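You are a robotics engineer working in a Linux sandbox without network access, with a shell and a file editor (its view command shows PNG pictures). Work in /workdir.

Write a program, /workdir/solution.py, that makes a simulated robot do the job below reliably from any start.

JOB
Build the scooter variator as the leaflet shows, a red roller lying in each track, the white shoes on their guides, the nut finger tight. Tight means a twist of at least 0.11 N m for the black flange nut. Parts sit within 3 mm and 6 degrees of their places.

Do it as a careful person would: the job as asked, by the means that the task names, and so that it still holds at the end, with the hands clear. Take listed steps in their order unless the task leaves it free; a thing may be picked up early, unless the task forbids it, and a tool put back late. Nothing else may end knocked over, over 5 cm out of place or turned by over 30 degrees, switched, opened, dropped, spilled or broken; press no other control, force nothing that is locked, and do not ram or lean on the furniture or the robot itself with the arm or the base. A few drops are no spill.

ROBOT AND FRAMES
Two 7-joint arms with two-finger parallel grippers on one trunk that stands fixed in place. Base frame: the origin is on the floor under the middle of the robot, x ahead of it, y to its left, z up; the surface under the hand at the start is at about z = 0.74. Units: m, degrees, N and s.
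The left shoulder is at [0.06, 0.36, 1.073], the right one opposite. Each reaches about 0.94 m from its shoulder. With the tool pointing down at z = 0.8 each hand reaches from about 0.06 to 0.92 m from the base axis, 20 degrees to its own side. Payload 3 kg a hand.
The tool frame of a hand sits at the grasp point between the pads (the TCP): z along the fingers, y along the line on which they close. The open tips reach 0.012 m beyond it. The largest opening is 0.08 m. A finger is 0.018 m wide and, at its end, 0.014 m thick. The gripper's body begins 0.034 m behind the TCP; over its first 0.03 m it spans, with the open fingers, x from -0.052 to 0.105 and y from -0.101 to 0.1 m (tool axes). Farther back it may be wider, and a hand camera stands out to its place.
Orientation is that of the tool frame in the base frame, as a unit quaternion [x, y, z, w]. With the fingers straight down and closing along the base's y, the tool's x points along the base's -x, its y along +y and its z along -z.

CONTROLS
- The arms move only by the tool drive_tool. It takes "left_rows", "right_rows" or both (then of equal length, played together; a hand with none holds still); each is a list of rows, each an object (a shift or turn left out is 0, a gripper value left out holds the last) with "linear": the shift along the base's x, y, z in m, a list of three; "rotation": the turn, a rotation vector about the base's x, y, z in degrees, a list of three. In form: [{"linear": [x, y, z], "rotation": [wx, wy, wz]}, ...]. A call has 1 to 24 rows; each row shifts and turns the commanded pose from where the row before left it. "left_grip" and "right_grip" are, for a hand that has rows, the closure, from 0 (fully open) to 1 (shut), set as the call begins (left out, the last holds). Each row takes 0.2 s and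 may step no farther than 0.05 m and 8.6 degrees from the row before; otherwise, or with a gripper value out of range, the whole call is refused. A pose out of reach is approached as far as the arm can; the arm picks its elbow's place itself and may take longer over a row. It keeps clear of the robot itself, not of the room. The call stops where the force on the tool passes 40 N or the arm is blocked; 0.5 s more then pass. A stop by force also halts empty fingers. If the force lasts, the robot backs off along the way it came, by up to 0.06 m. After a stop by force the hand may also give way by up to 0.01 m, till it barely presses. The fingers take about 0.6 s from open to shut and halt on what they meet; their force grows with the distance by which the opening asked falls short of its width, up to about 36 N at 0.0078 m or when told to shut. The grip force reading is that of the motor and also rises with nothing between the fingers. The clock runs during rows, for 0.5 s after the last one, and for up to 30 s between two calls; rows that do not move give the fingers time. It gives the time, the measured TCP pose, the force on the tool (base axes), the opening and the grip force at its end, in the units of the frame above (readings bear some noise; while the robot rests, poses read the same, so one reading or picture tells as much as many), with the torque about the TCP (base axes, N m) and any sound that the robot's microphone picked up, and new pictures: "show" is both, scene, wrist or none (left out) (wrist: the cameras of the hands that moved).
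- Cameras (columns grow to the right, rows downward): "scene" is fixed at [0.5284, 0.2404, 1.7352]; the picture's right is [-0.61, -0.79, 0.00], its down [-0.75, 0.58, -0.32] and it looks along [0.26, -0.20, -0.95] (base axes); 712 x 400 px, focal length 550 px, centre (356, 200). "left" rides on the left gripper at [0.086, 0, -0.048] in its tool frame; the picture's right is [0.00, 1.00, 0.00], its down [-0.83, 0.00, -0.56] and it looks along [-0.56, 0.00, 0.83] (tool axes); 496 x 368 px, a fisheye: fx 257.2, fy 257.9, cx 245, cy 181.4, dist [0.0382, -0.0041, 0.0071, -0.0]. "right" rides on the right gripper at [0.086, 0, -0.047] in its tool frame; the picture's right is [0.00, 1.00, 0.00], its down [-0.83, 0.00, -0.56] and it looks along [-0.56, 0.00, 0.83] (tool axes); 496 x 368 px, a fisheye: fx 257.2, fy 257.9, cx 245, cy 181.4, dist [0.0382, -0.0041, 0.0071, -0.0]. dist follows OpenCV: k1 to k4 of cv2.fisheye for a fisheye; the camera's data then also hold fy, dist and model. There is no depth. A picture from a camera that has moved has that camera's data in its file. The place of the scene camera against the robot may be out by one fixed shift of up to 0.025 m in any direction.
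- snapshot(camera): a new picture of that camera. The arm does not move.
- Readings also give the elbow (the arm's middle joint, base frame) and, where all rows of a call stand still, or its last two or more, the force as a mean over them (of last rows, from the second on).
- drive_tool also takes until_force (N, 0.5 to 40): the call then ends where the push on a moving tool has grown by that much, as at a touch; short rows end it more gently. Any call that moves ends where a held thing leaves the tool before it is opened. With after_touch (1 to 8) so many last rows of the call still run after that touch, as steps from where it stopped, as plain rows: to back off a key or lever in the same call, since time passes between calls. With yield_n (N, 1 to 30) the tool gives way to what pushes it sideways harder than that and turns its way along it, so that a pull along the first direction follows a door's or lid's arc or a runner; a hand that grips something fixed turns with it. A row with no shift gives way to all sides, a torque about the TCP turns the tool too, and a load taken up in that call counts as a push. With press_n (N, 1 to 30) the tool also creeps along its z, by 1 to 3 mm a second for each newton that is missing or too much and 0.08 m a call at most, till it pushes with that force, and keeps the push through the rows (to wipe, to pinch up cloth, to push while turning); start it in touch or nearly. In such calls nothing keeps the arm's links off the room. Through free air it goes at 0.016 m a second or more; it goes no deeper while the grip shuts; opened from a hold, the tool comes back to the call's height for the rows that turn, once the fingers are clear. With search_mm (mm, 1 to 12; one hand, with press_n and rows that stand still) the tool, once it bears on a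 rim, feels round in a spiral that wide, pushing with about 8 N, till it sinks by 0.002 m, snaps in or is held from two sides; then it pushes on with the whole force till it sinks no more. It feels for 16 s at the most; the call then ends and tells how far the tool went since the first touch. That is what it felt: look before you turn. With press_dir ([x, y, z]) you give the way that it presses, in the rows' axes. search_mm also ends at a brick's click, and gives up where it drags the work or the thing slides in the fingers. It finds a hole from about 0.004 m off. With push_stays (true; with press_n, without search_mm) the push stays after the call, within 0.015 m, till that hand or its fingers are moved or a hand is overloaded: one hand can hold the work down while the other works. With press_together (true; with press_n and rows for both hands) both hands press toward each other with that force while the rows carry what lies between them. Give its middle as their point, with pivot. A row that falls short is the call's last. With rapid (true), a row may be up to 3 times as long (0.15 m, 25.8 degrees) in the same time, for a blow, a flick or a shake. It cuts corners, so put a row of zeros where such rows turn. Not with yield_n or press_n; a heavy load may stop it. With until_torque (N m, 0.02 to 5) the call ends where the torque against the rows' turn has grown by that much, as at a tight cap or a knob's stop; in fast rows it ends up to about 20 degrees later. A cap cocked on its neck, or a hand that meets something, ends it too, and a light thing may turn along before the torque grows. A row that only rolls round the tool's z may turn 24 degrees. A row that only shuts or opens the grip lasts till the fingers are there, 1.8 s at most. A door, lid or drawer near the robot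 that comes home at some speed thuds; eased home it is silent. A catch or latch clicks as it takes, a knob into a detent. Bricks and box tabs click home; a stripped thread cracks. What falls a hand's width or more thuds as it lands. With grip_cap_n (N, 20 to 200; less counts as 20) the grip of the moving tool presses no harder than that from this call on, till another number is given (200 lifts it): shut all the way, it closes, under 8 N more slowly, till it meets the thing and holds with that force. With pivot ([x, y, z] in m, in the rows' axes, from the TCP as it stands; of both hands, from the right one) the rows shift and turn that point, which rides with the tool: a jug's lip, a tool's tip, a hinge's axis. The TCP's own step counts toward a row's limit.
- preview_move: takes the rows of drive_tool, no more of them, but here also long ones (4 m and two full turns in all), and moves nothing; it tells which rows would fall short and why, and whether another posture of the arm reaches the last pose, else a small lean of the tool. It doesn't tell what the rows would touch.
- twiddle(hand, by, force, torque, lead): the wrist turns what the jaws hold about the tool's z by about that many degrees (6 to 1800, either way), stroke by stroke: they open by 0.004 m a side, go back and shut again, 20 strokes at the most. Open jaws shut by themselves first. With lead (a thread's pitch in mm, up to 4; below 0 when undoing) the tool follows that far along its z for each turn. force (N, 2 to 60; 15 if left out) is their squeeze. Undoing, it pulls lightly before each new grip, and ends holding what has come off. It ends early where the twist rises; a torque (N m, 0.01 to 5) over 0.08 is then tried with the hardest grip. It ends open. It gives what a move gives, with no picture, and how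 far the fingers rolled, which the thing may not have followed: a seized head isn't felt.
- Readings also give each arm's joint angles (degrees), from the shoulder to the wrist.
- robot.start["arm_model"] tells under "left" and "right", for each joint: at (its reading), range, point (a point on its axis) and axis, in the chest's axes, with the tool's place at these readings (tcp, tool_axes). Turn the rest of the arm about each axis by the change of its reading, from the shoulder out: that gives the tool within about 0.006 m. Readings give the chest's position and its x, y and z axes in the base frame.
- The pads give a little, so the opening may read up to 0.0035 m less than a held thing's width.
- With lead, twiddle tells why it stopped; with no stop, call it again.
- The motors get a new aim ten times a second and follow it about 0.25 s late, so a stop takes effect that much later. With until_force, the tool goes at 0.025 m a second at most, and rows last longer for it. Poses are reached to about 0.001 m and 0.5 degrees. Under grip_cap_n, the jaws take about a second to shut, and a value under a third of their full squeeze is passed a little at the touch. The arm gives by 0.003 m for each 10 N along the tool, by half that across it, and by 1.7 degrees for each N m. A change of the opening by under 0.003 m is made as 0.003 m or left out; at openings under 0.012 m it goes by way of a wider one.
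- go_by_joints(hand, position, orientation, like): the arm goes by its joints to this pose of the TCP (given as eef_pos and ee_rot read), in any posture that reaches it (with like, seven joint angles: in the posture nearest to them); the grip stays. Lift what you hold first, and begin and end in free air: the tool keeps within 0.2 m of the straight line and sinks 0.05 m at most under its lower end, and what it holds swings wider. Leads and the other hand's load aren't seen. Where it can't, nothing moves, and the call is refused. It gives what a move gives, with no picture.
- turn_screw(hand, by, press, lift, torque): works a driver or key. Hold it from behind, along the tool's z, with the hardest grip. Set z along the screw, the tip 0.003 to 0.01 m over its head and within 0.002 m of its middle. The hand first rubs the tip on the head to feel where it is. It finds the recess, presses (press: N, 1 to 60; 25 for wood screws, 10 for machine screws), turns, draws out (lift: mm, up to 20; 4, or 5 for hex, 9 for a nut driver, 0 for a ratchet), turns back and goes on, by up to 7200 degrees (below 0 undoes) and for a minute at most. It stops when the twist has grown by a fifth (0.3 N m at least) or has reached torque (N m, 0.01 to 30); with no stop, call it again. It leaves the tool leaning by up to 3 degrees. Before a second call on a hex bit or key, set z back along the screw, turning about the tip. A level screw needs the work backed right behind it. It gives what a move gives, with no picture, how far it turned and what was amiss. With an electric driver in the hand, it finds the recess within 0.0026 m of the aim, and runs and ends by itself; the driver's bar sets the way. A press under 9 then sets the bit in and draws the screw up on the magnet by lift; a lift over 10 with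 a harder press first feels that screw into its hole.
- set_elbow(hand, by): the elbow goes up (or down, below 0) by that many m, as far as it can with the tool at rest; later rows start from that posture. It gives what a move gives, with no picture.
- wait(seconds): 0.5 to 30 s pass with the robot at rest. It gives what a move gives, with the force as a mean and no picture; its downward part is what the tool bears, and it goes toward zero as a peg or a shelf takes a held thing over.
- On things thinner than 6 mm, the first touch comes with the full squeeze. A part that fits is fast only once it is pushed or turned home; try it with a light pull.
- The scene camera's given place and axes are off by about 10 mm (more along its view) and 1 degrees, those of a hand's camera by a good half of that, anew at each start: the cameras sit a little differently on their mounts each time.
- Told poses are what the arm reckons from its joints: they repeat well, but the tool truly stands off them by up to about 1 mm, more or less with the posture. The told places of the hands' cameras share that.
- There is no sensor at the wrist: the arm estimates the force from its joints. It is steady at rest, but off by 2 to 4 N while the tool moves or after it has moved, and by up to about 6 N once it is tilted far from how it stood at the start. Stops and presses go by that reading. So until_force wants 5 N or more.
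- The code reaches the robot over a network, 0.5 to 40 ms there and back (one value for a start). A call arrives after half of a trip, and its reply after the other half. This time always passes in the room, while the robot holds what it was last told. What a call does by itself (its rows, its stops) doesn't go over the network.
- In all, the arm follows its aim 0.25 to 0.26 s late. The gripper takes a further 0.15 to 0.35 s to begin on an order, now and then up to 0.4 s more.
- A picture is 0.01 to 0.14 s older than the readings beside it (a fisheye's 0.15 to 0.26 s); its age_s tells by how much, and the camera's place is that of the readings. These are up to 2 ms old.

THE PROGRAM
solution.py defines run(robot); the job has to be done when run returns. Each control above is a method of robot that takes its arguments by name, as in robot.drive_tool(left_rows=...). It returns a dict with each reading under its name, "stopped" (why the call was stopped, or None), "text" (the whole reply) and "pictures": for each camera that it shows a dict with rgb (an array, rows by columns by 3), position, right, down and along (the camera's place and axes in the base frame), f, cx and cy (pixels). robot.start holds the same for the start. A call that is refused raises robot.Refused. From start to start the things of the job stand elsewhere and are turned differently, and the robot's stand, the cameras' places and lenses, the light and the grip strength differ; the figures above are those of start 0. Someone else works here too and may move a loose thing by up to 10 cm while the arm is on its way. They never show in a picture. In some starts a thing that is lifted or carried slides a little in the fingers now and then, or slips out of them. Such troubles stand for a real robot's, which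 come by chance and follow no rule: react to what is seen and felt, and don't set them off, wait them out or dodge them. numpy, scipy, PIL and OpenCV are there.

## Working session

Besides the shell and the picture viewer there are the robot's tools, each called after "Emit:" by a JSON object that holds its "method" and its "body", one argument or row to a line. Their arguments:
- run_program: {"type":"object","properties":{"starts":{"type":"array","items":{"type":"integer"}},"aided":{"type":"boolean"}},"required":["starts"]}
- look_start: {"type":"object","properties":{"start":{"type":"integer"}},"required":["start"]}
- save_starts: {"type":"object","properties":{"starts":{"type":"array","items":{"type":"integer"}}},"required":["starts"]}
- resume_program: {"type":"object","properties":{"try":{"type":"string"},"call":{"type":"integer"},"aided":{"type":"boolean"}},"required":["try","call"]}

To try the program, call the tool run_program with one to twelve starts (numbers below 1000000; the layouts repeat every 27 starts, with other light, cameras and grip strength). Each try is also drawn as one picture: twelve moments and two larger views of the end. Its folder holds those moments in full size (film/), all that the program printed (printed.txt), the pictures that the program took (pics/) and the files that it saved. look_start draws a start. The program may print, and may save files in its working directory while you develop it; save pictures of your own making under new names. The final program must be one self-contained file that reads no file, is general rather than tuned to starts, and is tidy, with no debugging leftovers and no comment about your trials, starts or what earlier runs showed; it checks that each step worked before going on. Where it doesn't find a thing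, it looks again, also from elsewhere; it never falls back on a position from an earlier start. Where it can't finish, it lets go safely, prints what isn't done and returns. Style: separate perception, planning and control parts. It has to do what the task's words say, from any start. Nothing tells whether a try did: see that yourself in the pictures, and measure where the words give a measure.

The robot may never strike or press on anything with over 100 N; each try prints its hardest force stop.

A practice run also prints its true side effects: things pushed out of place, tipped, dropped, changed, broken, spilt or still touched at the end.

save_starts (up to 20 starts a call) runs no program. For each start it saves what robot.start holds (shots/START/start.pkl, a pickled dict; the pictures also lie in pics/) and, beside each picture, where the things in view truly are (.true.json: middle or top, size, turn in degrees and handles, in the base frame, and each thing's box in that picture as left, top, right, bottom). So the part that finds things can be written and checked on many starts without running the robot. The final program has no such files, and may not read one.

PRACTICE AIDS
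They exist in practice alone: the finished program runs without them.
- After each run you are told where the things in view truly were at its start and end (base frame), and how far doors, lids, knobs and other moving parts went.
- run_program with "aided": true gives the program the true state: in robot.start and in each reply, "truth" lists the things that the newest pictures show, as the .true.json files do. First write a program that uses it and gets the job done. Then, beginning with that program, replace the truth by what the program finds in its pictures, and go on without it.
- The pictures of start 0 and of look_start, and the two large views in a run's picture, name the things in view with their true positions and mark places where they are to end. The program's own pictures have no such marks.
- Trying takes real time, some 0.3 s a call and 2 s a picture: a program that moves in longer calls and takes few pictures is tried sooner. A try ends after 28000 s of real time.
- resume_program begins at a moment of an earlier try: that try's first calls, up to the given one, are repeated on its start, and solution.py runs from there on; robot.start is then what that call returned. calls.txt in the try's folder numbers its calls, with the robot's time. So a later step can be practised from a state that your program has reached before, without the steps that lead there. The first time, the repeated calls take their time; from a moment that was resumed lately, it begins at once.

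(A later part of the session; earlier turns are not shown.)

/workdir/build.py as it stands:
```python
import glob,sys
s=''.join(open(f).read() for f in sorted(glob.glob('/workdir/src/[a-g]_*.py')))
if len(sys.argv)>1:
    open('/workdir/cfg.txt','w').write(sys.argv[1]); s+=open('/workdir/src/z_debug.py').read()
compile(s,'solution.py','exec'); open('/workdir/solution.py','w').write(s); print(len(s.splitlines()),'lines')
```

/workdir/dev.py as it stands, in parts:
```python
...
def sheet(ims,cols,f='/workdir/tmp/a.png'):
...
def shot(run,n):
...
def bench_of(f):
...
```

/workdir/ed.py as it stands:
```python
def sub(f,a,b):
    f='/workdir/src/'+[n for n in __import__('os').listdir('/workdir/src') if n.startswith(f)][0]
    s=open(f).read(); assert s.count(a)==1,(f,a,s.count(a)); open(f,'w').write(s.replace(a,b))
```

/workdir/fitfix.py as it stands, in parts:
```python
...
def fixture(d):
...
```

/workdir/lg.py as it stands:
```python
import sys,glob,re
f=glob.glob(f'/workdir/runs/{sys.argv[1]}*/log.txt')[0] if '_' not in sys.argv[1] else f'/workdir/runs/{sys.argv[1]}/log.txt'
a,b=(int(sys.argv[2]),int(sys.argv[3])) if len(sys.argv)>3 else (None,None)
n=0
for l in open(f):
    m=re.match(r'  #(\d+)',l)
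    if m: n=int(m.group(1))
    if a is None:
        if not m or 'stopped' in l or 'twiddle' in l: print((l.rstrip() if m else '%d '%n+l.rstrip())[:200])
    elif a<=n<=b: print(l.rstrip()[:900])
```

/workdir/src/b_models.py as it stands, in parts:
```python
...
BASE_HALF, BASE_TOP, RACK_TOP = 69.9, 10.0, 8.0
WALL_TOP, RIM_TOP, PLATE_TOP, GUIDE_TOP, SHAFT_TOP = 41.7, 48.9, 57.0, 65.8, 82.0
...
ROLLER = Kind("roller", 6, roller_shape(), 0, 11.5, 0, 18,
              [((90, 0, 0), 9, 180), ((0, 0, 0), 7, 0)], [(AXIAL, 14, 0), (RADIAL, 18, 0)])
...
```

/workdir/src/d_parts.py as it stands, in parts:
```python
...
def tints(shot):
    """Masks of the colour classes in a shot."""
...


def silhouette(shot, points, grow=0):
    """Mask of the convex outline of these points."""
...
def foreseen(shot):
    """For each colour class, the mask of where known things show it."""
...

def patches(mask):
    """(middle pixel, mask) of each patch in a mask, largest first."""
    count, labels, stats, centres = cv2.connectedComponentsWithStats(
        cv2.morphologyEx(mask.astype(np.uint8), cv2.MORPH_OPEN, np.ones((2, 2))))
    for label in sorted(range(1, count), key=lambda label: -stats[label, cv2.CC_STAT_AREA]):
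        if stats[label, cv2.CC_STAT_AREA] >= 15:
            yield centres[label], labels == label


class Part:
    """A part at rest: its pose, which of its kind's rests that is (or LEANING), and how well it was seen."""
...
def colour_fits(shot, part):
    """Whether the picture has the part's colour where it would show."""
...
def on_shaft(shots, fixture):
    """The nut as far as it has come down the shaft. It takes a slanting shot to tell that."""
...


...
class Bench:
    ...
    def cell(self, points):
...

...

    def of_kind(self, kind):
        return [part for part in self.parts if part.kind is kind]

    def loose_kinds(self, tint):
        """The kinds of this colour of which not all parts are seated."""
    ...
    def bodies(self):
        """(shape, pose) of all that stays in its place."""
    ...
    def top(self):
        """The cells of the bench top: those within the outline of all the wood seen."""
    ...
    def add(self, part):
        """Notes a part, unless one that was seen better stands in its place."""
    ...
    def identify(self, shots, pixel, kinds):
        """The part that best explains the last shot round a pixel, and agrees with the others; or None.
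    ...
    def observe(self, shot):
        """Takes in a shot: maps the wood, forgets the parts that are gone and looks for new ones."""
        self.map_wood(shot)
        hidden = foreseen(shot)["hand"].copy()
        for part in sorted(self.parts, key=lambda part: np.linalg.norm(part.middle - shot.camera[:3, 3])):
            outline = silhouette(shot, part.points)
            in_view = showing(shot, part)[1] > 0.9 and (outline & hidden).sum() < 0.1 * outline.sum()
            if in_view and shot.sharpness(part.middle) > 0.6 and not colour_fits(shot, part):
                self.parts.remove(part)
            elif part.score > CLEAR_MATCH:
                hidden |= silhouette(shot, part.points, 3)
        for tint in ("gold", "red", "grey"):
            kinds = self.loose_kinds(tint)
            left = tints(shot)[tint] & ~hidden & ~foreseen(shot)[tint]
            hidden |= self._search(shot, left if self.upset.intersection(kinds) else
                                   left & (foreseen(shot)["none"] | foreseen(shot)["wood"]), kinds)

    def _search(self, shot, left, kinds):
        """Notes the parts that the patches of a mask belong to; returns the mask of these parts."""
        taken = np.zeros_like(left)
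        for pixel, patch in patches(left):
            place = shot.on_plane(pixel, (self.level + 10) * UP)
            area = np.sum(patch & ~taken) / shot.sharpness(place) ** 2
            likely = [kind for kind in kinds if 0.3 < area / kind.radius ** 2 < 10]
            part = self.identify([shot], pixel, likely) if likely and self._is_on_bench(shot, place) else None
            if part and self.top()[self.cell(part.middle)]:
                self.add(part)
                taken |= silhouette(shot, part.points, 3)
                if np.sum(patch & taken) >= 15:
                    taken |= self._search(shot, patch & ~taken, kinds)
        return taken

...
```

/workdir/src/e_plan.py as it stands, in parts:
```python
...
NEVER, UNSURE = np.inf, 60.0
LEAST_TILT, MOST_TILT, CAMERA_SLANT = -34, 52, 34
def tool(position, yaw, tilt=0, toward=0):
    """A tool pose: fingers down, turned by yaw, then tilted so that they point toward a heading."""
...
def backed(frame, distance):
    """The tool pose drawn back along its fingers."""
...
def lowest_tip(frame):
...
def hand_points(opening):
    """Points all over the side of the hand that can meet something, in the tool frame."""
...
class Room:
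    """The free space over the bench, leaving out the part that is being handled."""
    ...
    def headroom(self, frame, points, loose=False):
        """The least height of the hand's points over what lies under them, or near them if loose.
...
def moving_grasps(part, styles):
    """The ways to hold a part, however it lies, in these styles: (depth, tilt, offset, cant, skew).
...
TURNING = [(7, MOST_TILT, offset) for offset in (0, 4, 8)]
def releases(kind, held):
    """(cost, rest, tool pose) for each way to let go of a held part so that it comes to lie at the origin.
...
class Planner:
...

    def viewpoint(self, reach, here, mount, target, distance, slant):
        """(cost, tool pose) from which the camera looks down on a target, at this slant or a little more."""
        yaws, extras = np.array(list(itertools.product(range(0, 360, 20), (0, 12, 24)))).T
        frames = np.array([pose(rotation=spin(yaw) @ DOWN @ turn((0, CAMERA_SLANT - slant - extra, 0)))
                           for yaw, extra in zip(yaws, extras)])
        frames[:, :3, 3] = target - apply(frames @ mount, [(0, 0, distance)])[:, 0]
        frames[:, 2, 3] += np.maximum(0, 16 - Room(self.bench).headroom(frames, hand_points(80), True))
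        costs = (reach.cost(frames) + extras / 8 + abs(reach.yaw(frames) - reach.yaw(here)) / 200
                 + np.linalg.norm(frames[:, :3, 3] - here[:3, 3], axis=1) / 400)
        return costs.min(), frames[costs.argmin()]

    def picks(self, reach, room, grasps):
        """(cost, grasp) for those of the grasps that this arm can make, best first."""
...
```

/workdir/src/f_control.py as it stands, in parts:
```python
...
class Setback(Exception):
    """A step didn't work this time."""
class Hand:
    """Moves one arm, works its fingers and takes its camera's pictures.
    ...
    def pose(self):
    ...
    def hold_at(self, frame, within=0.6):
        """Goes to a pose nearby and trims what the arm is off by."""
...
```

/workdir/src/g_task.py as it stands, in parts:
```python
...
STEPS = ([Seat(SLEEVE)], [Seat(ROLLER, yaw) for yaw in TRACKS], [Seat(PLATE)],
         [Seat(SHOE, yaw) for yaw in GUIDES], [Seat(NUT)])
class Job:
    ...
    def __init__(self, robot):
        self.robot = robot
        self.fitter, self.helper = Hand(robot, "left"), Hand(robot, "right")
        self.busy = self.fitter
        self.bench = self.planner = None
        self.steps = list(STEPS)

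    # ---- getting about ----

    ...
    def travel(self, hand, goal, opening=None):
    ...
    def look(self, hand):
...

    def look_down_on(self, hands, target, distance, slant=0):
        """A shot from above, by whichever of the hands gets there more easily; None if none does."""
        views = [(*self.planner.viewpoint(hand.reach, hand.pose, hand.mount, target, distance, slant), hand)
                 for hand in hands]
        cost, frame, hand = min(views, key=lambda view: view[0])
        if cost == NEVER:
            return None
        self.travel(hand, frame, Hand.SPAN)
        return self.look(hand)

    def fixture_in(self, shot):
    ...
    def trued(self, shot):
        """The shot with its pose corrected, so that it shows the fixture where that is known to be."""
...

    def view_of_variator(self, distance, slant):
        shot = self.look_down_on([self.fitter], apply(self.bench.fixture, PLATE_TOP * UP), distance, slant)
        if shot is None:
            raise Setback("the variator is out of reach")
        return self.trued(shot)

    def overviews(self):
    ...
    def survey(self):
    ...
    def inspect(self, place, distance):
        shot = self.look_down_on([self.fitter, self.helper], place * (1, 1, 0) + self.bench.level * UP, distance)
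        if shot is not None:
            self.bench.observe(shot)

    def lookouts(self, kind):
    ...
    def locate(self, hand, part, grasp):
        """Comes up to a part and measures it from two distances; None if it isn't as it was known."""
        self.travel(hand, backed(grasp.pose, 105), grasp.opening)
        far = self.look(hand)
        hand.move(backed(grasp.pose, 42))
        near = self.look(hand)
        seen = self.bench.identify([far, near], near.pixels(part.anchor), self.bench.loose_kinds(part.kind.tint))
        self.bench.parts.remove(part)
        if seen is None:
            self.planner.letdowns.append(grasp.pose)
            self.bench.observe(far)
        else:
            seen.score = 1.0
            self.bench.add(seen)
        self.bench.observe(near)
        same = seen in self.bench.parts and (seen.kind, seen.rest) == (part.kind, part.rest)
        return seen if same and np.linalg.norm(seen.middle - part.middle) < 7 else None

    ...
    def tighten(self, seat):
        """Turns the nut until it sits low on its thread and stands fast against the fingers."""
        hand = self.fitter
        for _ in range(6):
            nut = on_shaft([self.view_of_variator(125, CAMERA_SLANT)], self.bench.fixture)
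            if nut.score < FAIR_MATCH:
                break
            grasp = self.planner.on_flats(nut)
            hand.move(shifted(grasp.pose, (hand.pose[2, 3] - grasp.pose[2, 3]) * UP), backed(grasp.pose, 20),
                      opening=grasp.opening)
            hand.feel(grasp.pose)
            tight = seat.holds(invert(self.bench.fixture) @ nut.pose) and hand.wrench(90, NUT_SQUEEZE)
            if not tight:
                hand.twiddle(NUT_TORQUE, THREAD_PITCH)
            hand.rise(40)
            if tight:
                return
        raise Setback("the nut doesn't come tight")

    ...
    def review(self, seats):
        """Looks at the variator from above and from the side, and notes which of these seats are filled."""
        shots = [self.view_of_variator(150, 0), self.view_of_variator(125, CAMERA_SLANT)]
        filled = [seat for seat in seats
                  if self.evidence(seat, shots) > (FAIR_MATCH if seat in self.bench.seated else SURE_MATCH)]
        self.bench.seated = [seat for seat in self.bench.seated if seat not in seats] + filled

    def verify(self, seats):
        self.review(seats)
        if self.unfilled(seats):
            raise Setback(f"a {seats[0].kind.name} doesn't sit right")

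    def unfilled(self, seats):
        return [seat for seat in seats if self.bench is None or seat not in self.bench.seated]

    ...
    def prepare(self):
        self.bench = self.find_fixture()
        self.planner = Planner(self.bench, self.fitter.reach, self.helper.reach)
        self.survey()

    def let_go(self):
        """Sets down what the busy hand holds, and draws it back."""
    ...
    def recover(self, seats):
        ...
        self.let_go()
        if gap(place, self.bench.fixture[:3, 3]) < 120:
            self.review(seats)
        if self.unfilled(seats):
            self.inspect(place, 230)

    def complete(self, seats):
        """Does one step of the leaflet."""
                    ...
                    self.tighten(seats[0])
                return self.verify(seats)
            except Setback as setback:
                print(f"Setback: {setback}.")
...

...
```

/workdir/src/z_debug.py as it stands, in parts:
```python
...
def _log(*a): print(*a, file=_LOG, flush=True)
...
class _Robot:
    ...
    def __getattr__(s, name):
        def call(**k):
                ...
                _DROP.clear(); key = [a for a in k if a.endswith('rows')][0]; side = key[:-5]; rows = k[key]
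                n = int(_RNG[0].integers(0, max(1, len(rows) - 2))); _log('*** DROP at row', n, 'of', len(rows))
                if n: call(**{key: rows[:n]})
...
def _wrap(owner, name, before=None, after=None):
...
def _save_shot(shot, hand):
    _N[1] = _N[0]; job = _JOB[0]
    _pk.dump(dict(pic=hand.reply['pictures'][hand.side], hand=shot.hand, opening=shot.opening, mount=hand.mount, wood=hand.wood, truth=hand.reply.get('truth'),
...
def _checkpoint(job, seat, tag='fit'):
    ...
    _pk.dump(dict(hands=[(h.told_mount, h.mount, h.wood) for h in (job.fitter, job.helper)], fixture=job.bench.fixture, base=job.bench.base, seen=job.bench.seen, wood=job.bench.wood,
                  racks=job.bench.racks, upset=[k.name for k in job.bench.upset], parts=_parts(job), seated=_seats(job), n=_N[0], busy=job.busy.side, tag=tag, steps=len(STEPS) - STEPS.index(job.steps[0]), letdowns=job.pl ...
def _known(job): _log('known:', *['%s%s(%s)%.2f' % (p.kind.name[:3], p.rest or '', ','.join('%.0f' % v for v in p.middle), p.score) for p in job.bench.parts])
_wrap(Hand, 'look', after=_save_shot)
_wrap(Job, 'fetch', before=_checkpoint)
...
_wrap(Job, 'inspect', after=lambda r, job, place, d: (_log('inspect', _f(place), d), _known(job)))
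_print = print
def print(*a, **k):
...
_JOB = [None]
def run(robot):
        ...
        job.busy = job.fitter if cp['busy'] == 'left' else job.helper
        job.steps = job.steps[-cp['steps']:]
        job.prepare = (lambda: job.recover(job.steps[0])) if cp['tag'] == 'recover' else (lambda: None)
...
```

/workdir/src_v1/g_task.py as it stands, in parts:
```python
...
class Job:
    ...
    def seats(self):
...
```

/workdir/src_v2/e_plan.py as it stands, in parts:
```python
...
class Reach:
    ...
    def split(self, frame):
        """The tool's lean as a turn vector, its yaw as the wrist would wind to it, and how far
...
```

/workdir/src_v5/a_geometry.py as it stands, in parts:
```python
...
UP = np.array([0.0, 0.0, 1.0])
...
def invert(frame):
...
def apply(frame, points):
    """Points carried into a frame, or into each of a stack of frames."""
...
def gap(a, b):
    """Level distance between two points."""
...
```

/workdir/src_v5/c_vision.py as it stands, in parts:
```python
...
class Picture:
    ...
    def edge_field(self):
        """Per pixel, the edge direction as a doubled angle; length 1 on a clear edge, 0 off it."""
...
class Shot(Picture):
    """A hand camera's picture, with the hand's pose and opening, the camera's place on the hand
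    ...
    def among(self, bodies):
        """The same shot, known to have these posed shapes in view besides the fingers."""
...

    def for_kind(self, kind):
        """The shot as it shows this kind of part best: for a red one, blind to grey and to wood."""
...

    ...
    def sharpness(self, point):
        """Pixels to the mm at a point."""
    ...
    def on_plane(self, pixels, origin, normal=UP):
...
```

```bash
cd /workdir; for f in runs/02[0-5]*/log.txt runs/01[5-9]*/log.txt; do awk -v f=$f '/^pick/{p=$2" "$3" "$5" "$6} /left the tool/{print substr(f,6,11), p, "|", $1,$3,$5,$6,$7,$8,$9,$14,$15,$16,$17; want=1} want&&/ seen /{print "      ->",$0; want=0}' $f; done | cut -c1-150; python lg.py 026_start0 | awk '$1>=245 && $1<=330' | cut -c1-170; python lg.py 026_start0 | awk '$1>=600 && $1<=670' | cut -c1-170
```

```text
022_start10 left roller 754.7 380.4 | #89 24 767.9 235.2 788.2 F -0.5 in row 13 (left
      ->  seen roller 0 763.6 353.4 756.8 0.82 true 1.4 0.6 0.2 yaw -88
022_start10 left roller 799.8 203.9 | #204 24 803.2 121.3 836.7 F 1.2 in row 19 (left
      ->  seen roller 0 823.6 407.1 748.8 0.77 true 1.4 -0.1 0.2 yaw -95
022_start10 right ramp 0 897.9 | #252 23 880.6 -86.2 807.7 F -2.6 in row 3 (right
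      ->  seen ramp plate 0 898.3 -90.5 742.6 0.75 true 0.7 0.5 4.4 yaw -123
022_start2/ left ramp 0 640.7 | #203 19 678.8 -72.2 796.6 F -0.7 in row 5 (left
      ->  seen ramp plate 0 666.4 -89.2 742.6 0.76 true -0.4 1.2 4.4 yaw -71
022_start6/ left roller 855.2 328.6 | #146 23 825.7 212.9 784.2 F -1.3 in row 8 (left
      ->  seen roller 0 855.7 380.0 757.1 0.80 true -0.7 0.0 -0.1 yaw -90
022_start6/ right ramp 0 851.2 | #241 17 625.3 -19.2 775.9 F -0.2 in row 17 (right
      ->  seen ramp plate 0 627.6 -22.4 742.7 0.78 true -0.6 0.4 4.3 yaw -88
022_start6/ right shoe 706.2 -268.8 | #341 9 608.8 -180.7 772.4 F 0.5 in row 9 (right
      ->  seen shoe 0 619.9 -190.3 750.1 0.80 true -0.9 1.3 -1.1 yaw -28
025_start10 left nut 659.8 -128.1 | #333 18 727.9 -23.9 827.4 F -0.8 in row 10 (left
      ->  seen nut 0 716.5 -39.5 745.8 0.74 true 1.5 0.5 0.2 yaw -34
016_start2/ left sleeve 682.3 -127.2 | #45 16 743.2 -17.9 864.7 F -0.1 in row 9 (left
      ->  seen nothing
245  gripped 1.1 -0.2 -0.0 / -0.0 0.0 -0.3 0.87 true 0.1 0.3 0.1 yaw -90
246 *** DROP at row 2 of 21
249 !!! Setback: the roller slipped out of the fingers.
249 === recover roller 30 call 249 clock 912.8
253 inspect 763.4 287.0 799.0 230
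253 known: rol(847,329,757)0.76 rol(854,279,757)0.72 rol(854,379,757)0.69 rol(755,279,757)0.77 ram(870,-165,743)0.70 nut(912,-280,746)0.78 sho(741,-312,750)0.71 sho(664,-
253 === fit roller 90 call 253 clock 918.0
253 pick left roller 0 755.4 279.2 757.1 w14 yaw -92 tilt 0 cant 0 skew 0 off 4 stretch 620
257  seen roller 0 754.3 279.4 757.1 0.81 true 0.7 0.6 -0.1 yaw -90
261  gripped 0.5 -0.2 0.0 / -0.0 -0.0 -0.2 0.89 true 0.7 0.8 0.5 yaw -91
264  in hand 0.0 -0.1 0.0 / 0.0 -0.0 -0.2 0.78 true 0.8 1.1 0.3 yaw -89
264  fixture 0.1 -0.4 -0.0 / 0.0 0.1 -0.0 0.82
266  in hand 0.0 -0.1 0.0 / -0.0 -0.0 -0.2 0.82 true 0.4 0.5 0.6 yaw -90
266  fixture -0.0 -0.4 0.0 / 0.0 0.1 0.0 0.81
272  fixture -0.1 -0.5 -0.0 / 0.0 0.1 0.0 0.82
272  evidence roller 90 1 0.98
272 === fit roller 150 call 272 clock 944.5
272 pick left roller 0 758.9 330.1 757.1 w14 yaw -87 tilt 0 cant 0 skew 0 off 4 stretch 620
276  seen roller 0 759.1 329.3 757.1 0.80 true -0.1 0.7 -0.1 yaw -90
280  gripped 0.9 -0.1 0.0 / -0.0 -0.0 -0.1 0.90 true 0.1 0.5 0.2 yaw -88
283  in hand 0.0 -0.0 0.0 / -0.0 -0.0 -0.0 0.83 true -0.3 0.9 0.2 yaw -31
283  fixture 0.2 -0.1 -0.1 / 0.0 0.0 0.0 0.81
285  in hand 0.0 -0.0 0.0 / -0.0 -0.0 0.0 0.82 true -0.5 0.9 0.8 yaw -31
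285  fixture 0.4 -0.1 0.0 / 0.0 0.0 0.0 0.81
292  fixture 0.4 -0.2 -0.1 / 0.0 0.0 -0.0 0.79
292  evidence roller 150 1 0.98
292 === fit roller 210 call 292 clock 972.5
292 pick left roller 0 847.3 328.9 757.1 w14 yaw -85 tilt 0 cant -3 skew 0 off 4 stretch 697
296  seen roller 0 847.1 329.4 757.1 0.76 true 0.9 0.6 -0.1 yaw -90
300  gripped -0.3 -0.1 0.0 / 0.0 0.0 -0.1 0.81 true -0.1 1.7 0.2 yaw -88
303  in hand -0.0 -0.1 -0.0 / 0.0 0.0 -0.1 0.81 true 0.3 0.4 0.7 yaw 31
303  fixture 0.0 0.2 -0.1 / -0.0 0.0 -0.0 0.80
305  in hand 0.0 -0.1 0.0 / 0.0 -0.0 -0.1 0.80 true 0.4 0.0 -0.1 yaw 32
305  fixture 0.0 0.5 0.2 / -0.0 0.0 -0.0 0.81
311  fixture 0.3 0.3 -0.0 / -0.0 0.0 -0.0 0.80
311  evidence roller 210 1 0.99
311 === fit roller 270 call 311 clock 999.9
311 pick left roller 0 854.2 379.0 757.1 w14 yaw -85 tilt 0 cant -6 skew 0 off -4 stretch 693
315  seen roller 0 854.3 379.3 757.1 0.75 true 0.7 0.7 -0.1 yaw -90
320  gripped -0.5 0.0 0.0 / 0.0 0.1 -0.0 0.88 true -0.1 1.9 0.4 yaw -92
324  in hand -2.3 0.0 1.3 / 0.0 -7.9 -0.0 0.91 true 0.3 3.8 1.9 yaw -91
324  fixture 0.0 -0.3 -0.0 / 0.0 0.1 -0.0 0.78
326  in hand -0.0 0.0 -0.0 / 0.0 -0.0 -0.0 0.00 true 0.6 1.4 0.2 yaw -91
326  fixture 0.1 -0.5 0.3 / 0.0 0.1 0.0 0.79
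603 put left roller 1 644.5 287.4 747.1
607 pick left roller 1 644.5 287.4 747.1 w18 yaw -180 tilt 0 cant 0 skew 0 off 0 stretch 513
612  seen roller 1 645.3 286.6 747.0 0.93 true -0.3 1.4 -0.0 yaw -7
616 put left roller 1 644.5 287.4 747.1
618 !!! Setback: the roller slipped out of the fingers.
618 === recover roller 30 call 618 clock 1590.5
622 inspect 646.0 285.0 766.8 230
622 known: ram(870,-165,743)0.42 nut(912,-280,746)0.42 sho(741,-312,750)0.42 sho(664,-239,750)0.42 sho(680,-193,750)0.42 sle-1(710,57,766)0.42 sle-1(726,15,767)0.42 sle-1
622 === fit roller 330 call 622 clock 1596.8
622 pick left roller 1 643.3 292.8 747.1 w18 yaw -70 tilt 0 cant 0 skew 0 off 0 stretch 511
626  seen roller 1 642.2 293.8 747.1 0.94 true 0.8 0.2 -0.1 yaw -11
630 put left roller 1 644.5 287.4 747.1
634 pick left roller 1 644.5 287.4 747.1 w18 yaw -150 tilt 0 cant 0 skew 0 off 0 stretch 513
638  seen roller 1 644.0 285.7 747.1 0.93 true 1.0 1.3 -0.1 yaw -1
642 put left roller 1 644.5 287.4 747.1
646 pick left roller 1 644.5 287.4 747.1 w18 yaw 30 tilt 0 cant 0 skew 0 off 0 stretch 513
651  seen roller 1 644.7 286.8 747.0 0.95 true 1.3 1.2 -0.0 yaw -1
655 put left roller 1 644.5 287.4 747.1
659 pick left roller 1 644.5 287.4 747.1 w18 yaw -150 tilt 0 cant 0 skew 0 off 0 stretch 513
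664  seen roller 1 645.3 287.8 747.0 0.94 true -0.3 0.2 -0.0 yaw -1
668 put left roller 1 644.5 287.4 747.1
```

```bash
cd /workdir; cat > t25.py <<'EOF'
from dev import *
B,P=bench_of('026_start0/cp622.pkl'); p=B.of_kind(ROLLER)[0]; seat=STEPS[1][5]; room=Room(B,p)
print(p.middle,p.rest)
G=moving_grasps(p,TURNING); print(len(G),{(g.width,g.offset) for g in G})
for r in (P.fitter,P.helper):
    pk=P.picks(r,room,G); print(r.side,len(pk),[(round(c,1),g.offset,[(round(a,1),b) for a,b,_ in releases(ROLLER,g.held)]) for c,g in pk[:3]])
for g in G[:3]: print(g.offset,g.pose[2,3],room.headroom(g.pose,hand_points(g.opening)),lowest_tip(g.pose),[(round(a,1),b) for a,b,_ in releases(ROLLER,g.held)])
EOF
python t25.py; python lg.py 026_start0 | awk '$1>=330 && $1<=420' | cut -c1-170
```

```text
[790.48  27.45 790.8 ] 0
12 {(18, 4), (14, 8), (14, 4), (18, 0), (14, 0), (18, 8)}
left 0 []
right 0 []
0 799.2021534625494 -40.25656846978518 784.7221189761809 [(np.float64(0.0), 0)]
4 799.2021534625494 -40.25656846978518 784.7221189761809 [(np.float64(0.0), 0)]
8 799.2021534625494 -40.25656846978518 784.7221189761809 [(np.float64(0.0), 0)]
332  fixture 0.3 -0.3 0.3 / 0.1 0.1 -0.0 0.82
332  evidence roller 270 1 0.00
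334  fixture 0.3 0.2 0.1 / 0.1 0.0 0.1 0.84
336  fixture 0.1 -0.6 0.1 / 0.1 0.1 0.0 0.80
336  evidence roller 270 2 0.91
336 === fit roller 330 call 336 clock 1041.0
338 inspect 874.5 59.4 740.1 260
338 known: rol(854,279,757)0.72 ram(870,-165,743)0.70 nut(912,-280,746)0.78 sho(741,-312,750)0.71 sho(664,-239,750)0.67 sho(680,-193,750)0.68 sle-1(710,57,766)0.59 sle-1(
340 inspect 644.5 59.4 740.1 260
340 known: rol(854,279,757)0.72 ram(870,-165,743)0.70 nut(912,-280,746)0.78 sho(741,-312,750)0.71 sho(664,-239,750)0.67 sho(680,-193,750)0.68 sle-1(710,57,766)0.59 sle-1(
342 inspect 874.5 -60.6 740.1 260
342 known: rol(854,279,757)0.72 ram(870,-165,743)0.70 nut(912,-280,746)0.78 sho(741,-312,750)0.71 sho(664,-239,750)0.67 sho(680,-193,750)0.68 sle-1(710,57,766)0.59 sle-1(
344 inspect 874.5 179.4 740.1 260
344 known: rol(854,279,757)0.72 ram(870,-165,743)0.70 nut(912,-280,746)0.78 sho(741,-312,750)0.71 sho(664,-239,750)0.67 sho(680,-193,750)0.68 sle-1(710,57,766)0.59 sle-1(
346 inspect 644.5 -60.6 740.1 260
346 known: rol(854,279,757)0.72 ram(870,-165,743)0.70 nut(912,-280,746)0.78 sho(741,-312,750)0.71 sho(664,-239,750)0.67 sho(680,-193,750)0.68 sle-1(710,57,766)0.59 sle-1(
348 inspect 644.5 179.4 740.1 260
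348 known: rol(854,279,757)0.72 ram(870,-165,743)0.70 nut(912,-280,746)0.78 sho(741,-312,750)0.71 sho(664,-239,750)0.67 sho(680,-193,750)0.68 sle-1(710,57,766)0.59 sle-1(
353 inspect 874.5 -220.6 740.1 260
353 known: rol(854,279,757)0.72 ram(870,-165,743)0.70 nut(912,-280,746)0.78 sho(741,-312,750)0.71 sho(664,-239,750)0.67 sho(680,-193,750)0.68 sle-1(710,57,766)0.59 sle-1(
355 inspect 644.5 -220.6 740.1 260
355 known: rol(854,279,757)0.72 ram(870,-165,743)0.70 nut(912,-280,746)0.78 sho(741,-312,750)0.71 sho(664,-239,750)0.67 sho(680,-193,750)0.68 sle-1(710,57,766)0.59 sle-1(
358 inspect 874.5 339.4 740.1 260
358 known: rol(854,279,757)0.72 ram(870,-165,743)0.70 nut(912,-280,746)0.78 sho(741,-312,750)0.71 sho(664,-239,750)0.67 sho(680,-193,750)0.68 sle-1(710,57,766)0.59 sle-1(
360 inspect 644.5 339.4 740.1 260
360 known: rol(854,279,757)0.72 ram(870,-165,743)0.70 nut(912,-280,746)0.78 sho(741,-312,750)0.71 sho(664,-239,750)0.67 sho(680,-193,750)0.68 sle-1(710,57,766)0.59 sle-1(
363 inspect 874.5 -380.6 740.1 260
363 known: rol(854,279,757)0.72 ram(870,-165,743)0.70 nut(912,-280,746)0.78 sho(741,-312,750)0.71 sho(664,-239,750)0.67 sho(680,-193,750)0.68 sle-1(710,57,766)0.59 sle-1(
365 inspect 644.5 -380.6 740.1 260
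365 known: rol(854,279,757)0.72 ram(870,-165,743)0.70 nut(912,-280,746)0.78 sho(741,-312,750)0.71 sho(664,-239,750)0.67 sho(680,-193,750)0.68 sle-1(710,57,766)0.59 sle-1(
369 inspect 854.4 279.2 757.1 150
369 known: ram(870,-165,743)0.42 nut(912,-280,746)0.42 sho(741,-312,750)0.42 sho(664,-239,750)0.42 sho(680,-193,750)0.42 sle-1(710,57,766)0.42 sle-1(726,15,767)0.42 sle-1
369 pick left roller 0 854.8 279.5 757.1 w18 yaw 3 tilt -32 cant 0 skew 0 off -6 stretch 632
373  seen roller 0 854.9 279.1 757.0 0.88 true 0.1 0.9 -0.0 yaw -90
377 put left roller 1 644.5 287.4 747.1
381 pick left roller 1 644.5 287.4 747.1 w18 yaw -60 tilt 0 cant 0 skew 0 off 0 stretch 513
385  seen roller 1 644.8 287.8 747.1 0.94 true 1.2 0.2 -0.1 yaw -70
390 put left roller 1 644.5 287.4 747.1
394 pick left roller 1 644.5 287.4 747.1 w18 yaw -180 tilt 0 cant 0 skew 0 off 0 stretch 513
398  seen roller 1 646.7 286.6 747.1 0.93 true 0.3 0.4 -0.1 yaw -40
402 put left roller 1 644.5 287.4 747.1
406 pick left roller 1 644.5 287.4 747.1 w18 yaw -0 tilt 0 cant 0 skew 0 off 0 stretch 513
410  seen roller 1 643.7 287.0 747.0 0.93 true 1.3 1.0 -0.0 yaw -9
414 put left roller 1 644.5 287.4 747.1
418 pick left roller 1 644.5 287.4 747.1 w18 yaw -180 tilt 0 cant 0 skew 0 off 0 stretch 513
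```

```bash
cd /workdir; ls runs/026_start13/s0[5-7]*.pkl runs/026_start1/s0[6-9]*.pkl | tr '\n' ' ' | sed 's/runs.026_start//g'; cat > sh2.py <<'EOF'
import sys
from dev import *
# sh2.py scale cols run:n ...
scale=float(sys.argv[1]); cols=int(sys.argv[2]); ims=[]
for a in sys.argv[3:]:
    run,n=a.split(':'); im=shot(run,int(n)).rgb[::-1,::-1,::-1]
    im=cv2.resize(np.ascontiguousarray(im),None,fx=scale,fy=scale,interpolation=cv2.INTER_CUBIC if scale>1 else cv2.INTER_AREA)
    cv2.putText(im,a[4:],(5,im.shape[0]-8),0,0.5,(0,255,255),1); ims.append(im)
sheet(ims,cols)
EOF
python sh2.py 0.85 3 026_start13:54 026_start13:56 026_start13:58 026_start1:64 026_start1:68 026_start1:90
```

```text
1/s064.pkl 1/s066.pkl 1/s068.pkl 1/s070.pkl 1/s072.pkl 1/s075.pkl 1/s077.pkl 1/s079.pkl 1/s081.pkl 1/s083.pkl 1/s085.pkl 1/s088.pkl 1/s090.pkl 1/s099.pkl 13/s054.pkl 13/s056.pkl 13/s058.pkl 13/s060.pkl 13/s062.pkl 13/s065.pkl 13/s067.pkl 13/s072.pkl 13/s074.pkl 13/s076.pkl 13/s078.pkl 
```

View /workdir/tmp/a.png

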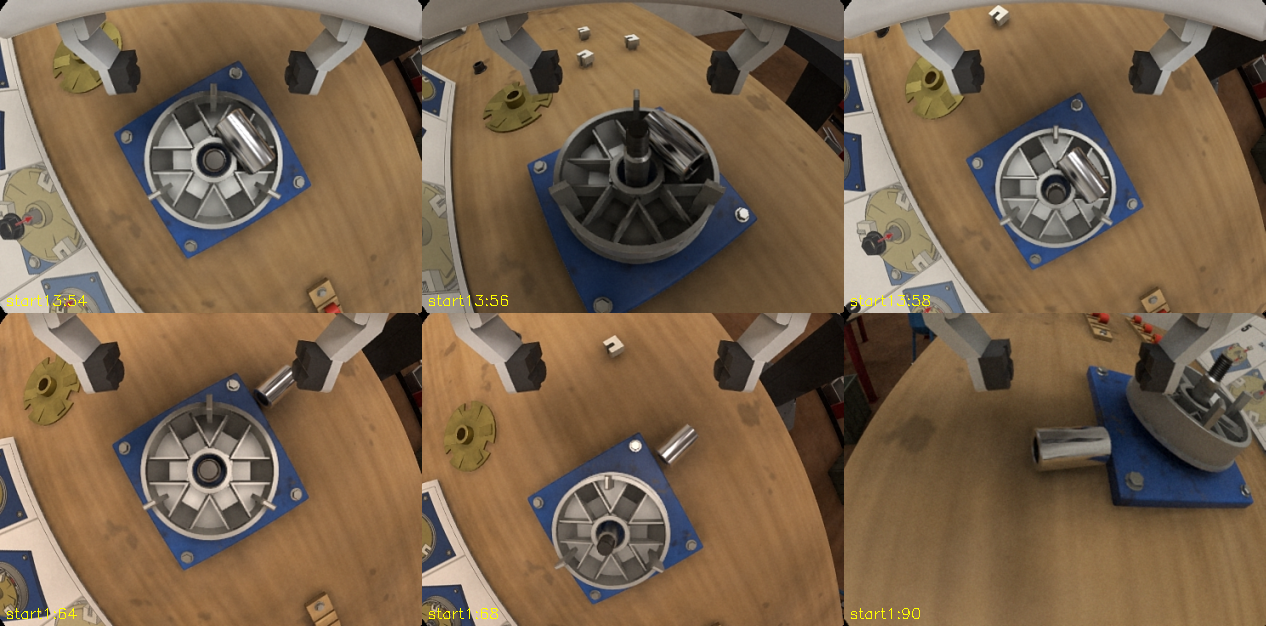

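```bash
cd /workdir; python - <<'EOF'
from ed import sub
sub('c','''    def for_kind(self, kind):''','''    def within(self, mask):
        """The same shot, with its edges counting only in and next to a mask."""
        shot = self.among(self.blockers[1:])
        shot._field = self.edge_field() * cv2.dilate(mask.astype(np.uint8), np.ones((7, 7)))[..., None]
        return shot

    def for_kind(self, kind):''')
sub('d','''def patches(mask):''','''def changes(shot, before):
    """Mask of where a shot differs from an earlier one from the same place, in more than its shading."""
    new, old = (np.log(cv2.GaussianBlur(picture.image, (0, 0), 0.8) + 15) for picture in (shot, before))
    shading = cv2.medianBlur(np.clip(128 + 100 * (new - old).mean(-1), 0, 255).astype(np.uint8), 121)
    new -= (shading[..., None] - 128.0) / 100
    beyond = np.maximum(new - cv2.dilate(old, np.ones((3, 3))), cv2.erode(old, np.ones((3, 3))) - new).max(-1)
    mask = cv2.morphologyEx((beyond > 0.12).astype(np.uint8), cv2.MORPH_CLOSE, np.ones((5, 5)))
    return cv2.morphologyEx(mask, cv2.MORPH_OPEN, np.ones((4, 4))) > 0


def patches(mask):''')
sub('d','''            if in_view and shot.sharpness(part.middle) > 0.6 and not colour_fits(shot, part):''','''            if in_view and shot.sharpness(part.middle) > 0.6 and not (self.is_on_fixture(part.middle) or colour_fits(shot, part)):''')
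sub('d','''            kinds = self.loose_kinds(tint)
            left = tints(shot)[tint] & ~hidden & ~foreseen(shot)[tint]
            hidden |= self._search(shot, left if self.upset.intersection(kinds) else
                                   left & (foreseen(shot)["none"] | foreseen(shot)["wood"]), kinds)
''','''            left = tints(shot)[tint] & ~hidden & (foreseen(shot)["none"] | foreseen(shot)["wood"])
            hidden |= self._search(shot, left, self.loose_kinds(tint))

    def compare(self, shots, earlier, kind):
        """Notes the parts of this kind that have fallen on the fixture since the earlier shots.
        The first shot is from above."""
        self.parts = [part for part in self.parts if not self.is_on_fixture(part.middle)]
        known = self.parts + [Part(kind, self.fixture @ seat.pose) for seat in self.seated if seat.kind is kind]
        shots, masks = [shot.among(self.bodies()) for shot in shots], []
        for shot, before in zip(shots, earlier):
            mask = tints(shot)[kind.tint] if kind is ROLLER else changes(shot, before)
            masks.append(mask & ~np.any([silhouette(shot, part.points, 3) for part in known] + [foreseen(shot)["hand"]], 0))
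        for pixel, patch in patches(masks[0]):
            place = shots[0].on_plane(pixel, (self.level + 30) * UP)
            if self.is_on_fixture(place, 15) and patch.sum() > 0.5 * (kind.radius * shots[0].sharpness(place)) ** 2:
                part = self.identify([shot.within(mask) for shot, mask in zip(shots, masks)][::-1], pixel, [kind])
                if part is not None:
                    self.add(part)
''')
sub('d','''            if part and self.top()[self.cell(part.middle)]:''','''            if part and self.top()[self.cell(part.middle)] and not self.is_on_fixture(part.middle):''')
sub('d','''    def of_kind(self, kind):''','''    def is_on_fixture(self, point, margin=0):
        return np.abs(apply(invert(self.base), point)[:2]).max() < BASE_HALF + margin

    def of_kind(self, kind):''')

sub('g','''        self.steps = list(STEPS)
''','''        self.steps = list(STEPS)
        self.posts, self.reference = [], []
''')
sub('g','''    def look_down_on(self, hands, target, distance, slant=0):
        """A shot from above, by whichever of the hands gets there more easily; None if none does."""
        views = [(*self.planner.viewpoint(hand.reach, hand.pose, hand.mount, target, distance, slant), hand)
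                 for hand in hands]
        cost, frame, hand = min(views, key=lambda view: view[0])
        if cost == NEVER:
            return None
        self.travel(hand, frame, Hand.SPAN)
        return self.look(hand)
''','''    def look_from(self, hand, frame):
        self.travel(hand, frame, Hand.SPAN)
        return self.look(hand)
''')
sub('g','''    def view_of_variator(self, distance, slant):
        shot = self.look_down_on([self.fitter], apply(self.bench.fixture, PLATE_TOP * UP), distance, slant)
        if shot is None:
            raise Setback("the variator is out of reach")
        return self.trued(shot)
''','''    def view_from(self, post):
        """A shot of the variator from one of the posts, which are the same every time."""
        self.travel(self.fitter, post, Hand.SPAN)
        self.fitter.hold_at(post, 0.4)
        return self.trued(self.look(self.fitter))
''')
sub('g','''        shot = self.look_down_on([self.fitter, self.helper], place * (1, 1, 0) + self.bench.level * UP, distance)
        if shot is not None:
            self.bench.observe(shot)
''','''        """Takes in a shot of a place from above, by whichever hand gets there more easily."""
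        target = place * (1, 1, 0) + self.bench.level * UP
        cost, frame, hand = min(((*self.planner.viewpoint(hand.reach, hand.pose, hand.mount, target, distance), hand)
                                 for hand in (self.fitter, self.helper)), key=lambda view: view[0])
        if cost < NEVER:
            self.travel(hand, frame, Hand.SPAN)
            self.bench.observe(self.look(hand))
''')
sub('g','''    def look_from(self, hand, frame):
        self.travel(hand, frame, Hand.SPAN)
        return self.look(hand)

''','')
sub('e','target, distance, slant):','target, distance, slant=0):')
sub('g','''        """Comes up to a part and measures it from two distances; None if it isn't as it was known."""
        self.travel(hand, backed(grasp.pose, 105), grasp.opening)
''','''        """Comes up to a part and measures it from two distances; None if it isn't as it was known.
        A part on the fixture has just been measured from the posts."""
        self.travel(hand, backed(grasp.pose, 105), grasp.opening)
        if self.bench.is_on_fixture(part.middle):
            return part
''')
sub('g','on_shaft([self.view_of_variator(125, CAMERA_SLANT)], self.bench.fixture)','on_shaft([self.view_from(self.posts[1])], self.bench.fixture)')
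sub('g','''        shots = [self.view_of_variator(150, 0), self.view_of_variator(125, CAMERA_SLANT)]
''','''        shots = [self.view_from(post) for post in self.posts]
''')
sub('g','''if seat not in seats] + filled

    def verify(self, seats):
        self.review(seats)
        if self.unfilled(seats):
            raise Setback(f"a {seats[0].kind.name} doesn't sit right")
''','''if seat not in seats] + filled
        return shots

    def verify(self, seats):
        shots = self.review(seats)
        if self.unfilled(seats):
            raise Setback(f"a {seats[0].kind.name} doesn't sit right")
        return shots
''')
sub('g','''        self.survey()

''','''        hand, middle = self.fitter, apply(self.bench.fixture, PLATE_TOP * UP)
        self.survey()
        self.posts = [self.planner.viewpoint(hand.reach, tool(middle, -90), hand.mount, middle, *view)[1]
                      for view in ((160, 0), (125, CAMERA_SLANT))]
        self.reference = self.review([])

''')
sub('g','''        if gap(place, self.bench.fixture[:3, 3]) < 120:
            self.review(seats)
        if self.unfilled(seats):
            self.inspect(place, 230)
''','''        self.inspect(place, 230)
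        self.bench.compare(self.review(seats), self.reference, seats[0].kind)
''')
sub('g','''                return self.verify(seats)
''','''                self.reference = self.verify(seats)
                self.bench.parts = [part for part in self.bench.parts if part.kind is not seats[0].kind]
                return
''')
# wrapper
sub('z',"letdowns=job.planner.letdowns)","letdowns=job.planner.letdowns, posts=job.posts, reference=[s.n for s in job.reference], refs=[s.__dict__ | {'blockers': None, '_red': None, '_field': None} for s in job.reference] if tag == 'recover' or seat in [s[0] for s in STEPS] else None)")
sub('z',"    _N[1] = _N[0]; job = _JOB[0]","    _N[1] = shot.n = _N[0]; job = _JOB[0]")
sub('z',"        job.steps = job.steps[-cp['steps']:]","""        job.steps = job.steps[-cp['steps']:]; job.posts = cp['posts']; job.reference = [Shot.__new__(Shot) for _ in cp['refs']]
        for s, d in zip(job.reference, cp['refs']): s.__dict__.update(d)""")
sub('z',"_print = print","_wrap(Bench, 'compare', after=lambda r, bench, *a: (_log('compared'), _known(_JOB[0])))\n_print = print")
sub('z',"for p in job.bench.parts])\n_wrap(Hand","for p in job.bench.parts if len(job.bench.upset) == 0 or p.kind.tint in [k.tint for k in job.steps[0][0:1] for k in [k.kind]]])\n_wrap(Hand")
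sub('z',"n = int(_RNG[0].integers(0, max(1, len(rows) - 2)))","n = int(_RNG[0].integers(int(_CFG.get('late', 0) * (len(rows) - 3)), max(1, len(rows) - 2)))")
EOF
python build.py "{'attempts':2,'drops':{'sle':1},'p':1,'upto':1,'late':0.5}"
```

```text
2173 lines
```

Emit:
{"method": "run_program", "body": {
  "starts": [0,2,13,5],
  "aided": true
}}

```text
start 0: the program ran to its end; ended at 235 s after 111 calls; force stops 0; side effects: none; picture: runs/027_start0/film.png
truly, at the start (base frame, m): pulley sleeve middle [0.665, -0.001, 0.761], turned -65.0 degrees; ramp plate middle [0.869, -0.165, 0.747], turned -63.0 degrees; red roller weight middle [0.755, 0.38, 0.757], turned -90.0 degrees; red roller weight middle [0.755, 0.33, 0.757], turned -90.0 degrees; red roller weight middle [0.755, 0.28, 0.757], turned -90.0 degrees; red roller weight middle [0.855, 0.38, 0.757], turned -90.0 degrees; red roller weight middle [0.848, 0.33, 0.757], turned -90.0 degrees; red roller weight middle [0.855, 0.28, 0.757], turned -90.0 degrees; white guide shoe middle [0.679, -0.193, 0.749], turned -14.0 degrees; white guide shoe middle [0.664, -0.239, 0.749], turned 26.0 degrees; white guide shoe middle [0.741, -0.312, 0.749], turned 25.0 degrees; black flange nut middle [0.91, -0.28, 0.746], turned -77.0 degrees
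truly, at the end (base frame, m): pulley sleeve middle [0.785, 0.06, 0.773], turned 172.0 degrees; ramp plate middle [0.869, -0.165, 0.747], turned -63.0 degrees; red roller weight middle [0.755, 0.38, 0.757], turned -90.0 degrees; red roller weight middle [0.755, 0.33, 0.757], turned -90.0 degrees; red roller weight middle [0.755, 0.28, 0.757], turned -90.0 degrees; red roller weight middle [0.855, 0.38, 0.757], turned -90.0 degrees; red roller weight middle [0.848, 0.33, 0.757], turned -90.0 degrees; red roller weight middle [0.855, 0.28, 0.757], turned -90.0 degrees; white guide shoe middle [0.679, -0.193, 0.749], turned -14.0 degrees; white guide shoe middle [0.664, -0.239, 0.749], turned 26.0 degrees; white guide shoe middle [0.741, -0.312, 0.749], turned 25.0 degrees; black flange nut middle [0.91, -0.28, 0.746], turned -77.0 degrees; black damper rubber middle [0.685, -0.492, 0.754], turned -90.0 degrees; black damper rubber middle [0.685, -0.577, 0.754], turned -90.0 degrees; black damper rubber middle [0.81, -0.492, 0.754], turned -90.0 degrees; black damper rubber middle [0.81, -0.577, 0.754], turned -90.0 degrees
#58 Setback: the sleeve slipped out of the fingers.
#74 Setback: the sleeve slipped out of the fingers.
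#110 The variator is built and its nut is tight.

start 2: the program ran to its end; ended at 382 s after 154 calls; force stops 0; side effects: none; picture: runs/027_start2/film.png
truly, at the start (base frame, m): pulley sleeve middle [0.683, -0.128, 0.761], turned -104.0 degrees; ramp plate middle [0.828, -0.126, 0.747], turned -90.0 degrees; red roller weight middle [0.755, 0.38, 0.757], turned -90.0 degrees; red roller weight middle [0.755, 0.33, 0.757], turned -90.0 degrees; red roller weight middle [0.754, 0.28, 0.757], turned -90.0 degrees; red roller weight middle [0.855, 0.38, 0.757], turned -90.0 degrees; red roller weight middle [0.857, 0.33, 0.757], turned -90.0 degrees; red roller weight middle [0.857, 0.287, 0.757], turned -87.0 degrees; white guide shoe middle [0.711, -0.201, 0.749], turned 17.0 degrees; white guide shoe middle [0.745, -0.123, 0.749], turned -2.0 degrees; white guide shoe middle [0.769, -0.292, 0.749], turned 3.0 degrees; black flange nut middle [0.712, -0.263, 0.746], turned -102.0 degrees; black damper rubber middle [0.685, -0.492, 0.754], turned -90.0 degrees
truly, at the end (base frame, m): pulley sleeve middle [0.792, 0.031, 0.794], turned -68.0 degrees; ramp plate middle [0.828, -0.126, 0.747], turned -90.0 degrees; red roller weight middle [0.755, 0.38, 0.757], turned -90.0 degrees; red roller weight middle [0.755, 0.33, 0.757], turned -90.0 degrees; red roller weight middle [0.754, 0.28, 0.757], turned -90.0 degrees; red roller weight middle [0.855, 0.38, 0.757], turned -90.0 degrees; red roller weight middle [0.857, 0.33, 0.757], turned -90.0 degrees; red roller weight middle [0.857, 0.287, 0.757], turned -87.0 degrees; white guide shoe middle [0.711, -0.201, 0.749], turned 17.0 degrees; white guide shoe middle [0.745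, -0.123, 0.749], turned -2.0 degrees; white guide shoe middle [0.769, -0.292, 0.749], turned 3.0 degrees; black flange nut middle [0.712, -0.263, 0.746], turned -102.0 degrees; black damper rubber middle [0.685, -0.492, 0.754], turned -90.0 degrees; black damper rubber middle [0.685, -0.577, 0.754], turned -90.0 degrees; black damper rubber middle [0.81, -0.492, 0.754], turned -90.0 degrees; black damper rubber middle [0.81, -0.577, 0.754], turned -90.0 degrees
#57 Setback: the sleeve slipped out of the fingers.
#72 Setback: the fingers missed the sleeve.
#153 Setback: no sleeve is to be seen within reach.
#153 Giving up, as the sleeve step keeps going wrong. Not done: sleeve (1 of 1 not in place), tightening the nut.

start 13: the program ran to its end; ended at 198 s after 89 calls; force stops 0; side effects: va sleeve is still touched; picture: runs/027_start13/film.png
truly, at the start (base frame, m): pulley sleeve middle [0.705, -0.043, 0.761], turned -81.0 degrees; ramp plate middle [0.849, -0.114, 0.747], turned -81.0 degrees; red roller weight middle [0.754, 0.38, 0.757], turned -90.0 degrees; red roller weight middle [0.755, 0.299, 0.757], turned -91.0 degrees; red roller weight middle [0.755, 0.28, 0.757], turned -90.0 degrees; red roller weight middle [0.853, 0.38, 0.757], turned -90.0 degrees; red roller weight middle [0.85, 0.33, 0.757], turned -90.0 degrees; red roller weight middle [0.855, 0.28, 0.757], turned -90.0 degrees; white guide shoe middle [0.668, -0.151, 0.749], turned -3.0 degrees; white guide shoe middle [0.745, -0.141, 0.749], turned 18.0 degrees; white guide shoe middle [0.717, -0.224, 0.749], turned -3.0 degrees; black flange nut middle [0.898, -0.253, 0.746], turned -97.0 degrees
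truly, at the end (base frame, m): pulley sleeve middle [0.501, 0.419, 0.995], turned 159.0 degrees; ramp plate middle [0.849, -0.114, 0.747], turned -81.0 degrees; red roller weight middle [0.754, 0.38, 0.757], turned -90.0 degrees; red roller weight middle [0.755, 0.299, 0.757], turned -91.0 degrees; red roller weight middle [0.755, 0.28, 0.757], turned -90.0 degrees; red roller weight middle [0.853, 0.38, 0.757], turned -90.0 degrees; red roller weight middle [0.85, 0.33, 0.757], turned -90.0 degrees; red roller weight middle [0.855, 0.28, 0.757], turned -90.0 degrees; white guide shoe middle [0.668, -0.151, 0.749], turned -3.0 degrees; white guide shoe middle [0.745, -0.141, 0.749], turned 18.0 degrees; white guide shoe middle [0.717, -0.224, 0.749], turned -3.0 degrees; black flange nut middle [0.898, -0.253, 0.746], turned -97.0 degrees; black damper rubber middle [0.685, -0.492, 0.754], turned -90.0 degrees; black damper rubber middle [0.685, -0.577, 0.754], turned -90.0 degrees; black damper rubber middle [0.81, -0.492, 0.754], turned -90.0 degrees; black damper rubber middle [0.81, -0.577, 0.754], turned -90.0 degrees
#57 Setback: the sleeve slipped out of the fingers.
#71 Setback: the fingers missed the sleeve.
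#88 Setback: the fingers missed the sleeve.
#88 Giving up, as the sleeve step keeps going wrong. Not done: sleeve (1 of 1 not in place), tightening the nut.

start 5: the program ran to its end; ended at 201 s after 99 calls; force stops 0; side effects: none; picture: runs/027_start5/film.png
truly, at the start (base frame, m): pulley sleeve middle [0.693, -0.102, 0.761], turned -64.0 degrees; ramp plate middle [0.854, -0.076, 0.747], turned -82.0 degrees; red roller weight middle [0.755, 0.38, 0.757], turned -90.0 degrees; red roller weight middle [0.755, 0.33, 0.757], turned -90.0 degrees; red roller weight middle [0.755, 0.28, 0.757], turned -90.0 degrees; red roller weight middle [0.855, 0.38, 0.757], turned -90.0 degrees; red roller weight middle [0.855, 0.33, 0.757], turned -90.0 degrees; red roller weight middle [0.855, 0.28, 0.757], turned -90.0 degrees; white guide shoe middle [0.624, -0.149, 0.749], turned -34.0 degrees; white guide shoe middle [0.716, -0.169, 0.749], turned 36.0 degrees; white guide shoe middle [0.781, -0.238, 0.749], turned 27.0 degrees; black flange nut middle [0.831, -0.276, 0.746], turned -92.0 degrees; black damper rubber middle [0.685, -0.492, 0.754], turned -90.0 degrees
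truly, at the end (base frame, m): pulley sleeve middle [0.785, 0.06, 0.773], turned -2.0 degrees; ramp plate middle [0.854, -0.076, 0.747], turned -82.0 degrees; red roller weight middle [0.755, 0.38, 0.757], turned -90.0 degrees; red roller weight middle [0.755, 0.33, 0.757], turned -90.0 degrees; red roller weight middle [0.755, 0.28, 0.757], turned -90.0 degrees; red roller weight middle [0.855, 0.38, 0.757], turned -90.0 degrees; red roller weight middle [0.855, 0.33, 0.757], turned -90.0 degrees; red roller weight middle [0.855, 0.28, 0.757], turned -90.0 degrees; white guide shoe middle [0.624, -0.149, 0.749], turned -34.0 degrees; white guide shoe middle [0.716, -0.169, 0.749], turned 36.0 degrees; white guide shoe middle [0.781, -0.238, 0.749], turned 27.0 degrees; black flange nut middle [0.831, -0.276, 0.746], turned -92.0 degrees; black damper rubber middle [0.685, -0.492, 0.754], turned -90.0 degrees; black damper rubber middle [0.685, -0.577, 0.754], turned -90.0 degrees; black damper rubber middle [0.81, -0.492, 0.754], turned -90.0 degrees; black damper rubber middle [0.81, -0.577, 0.754], turned -90.0 degrees
#57 Setback: the sleeve slipped out of the fingers.
#98 The variator is built and its nut is tight.
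```

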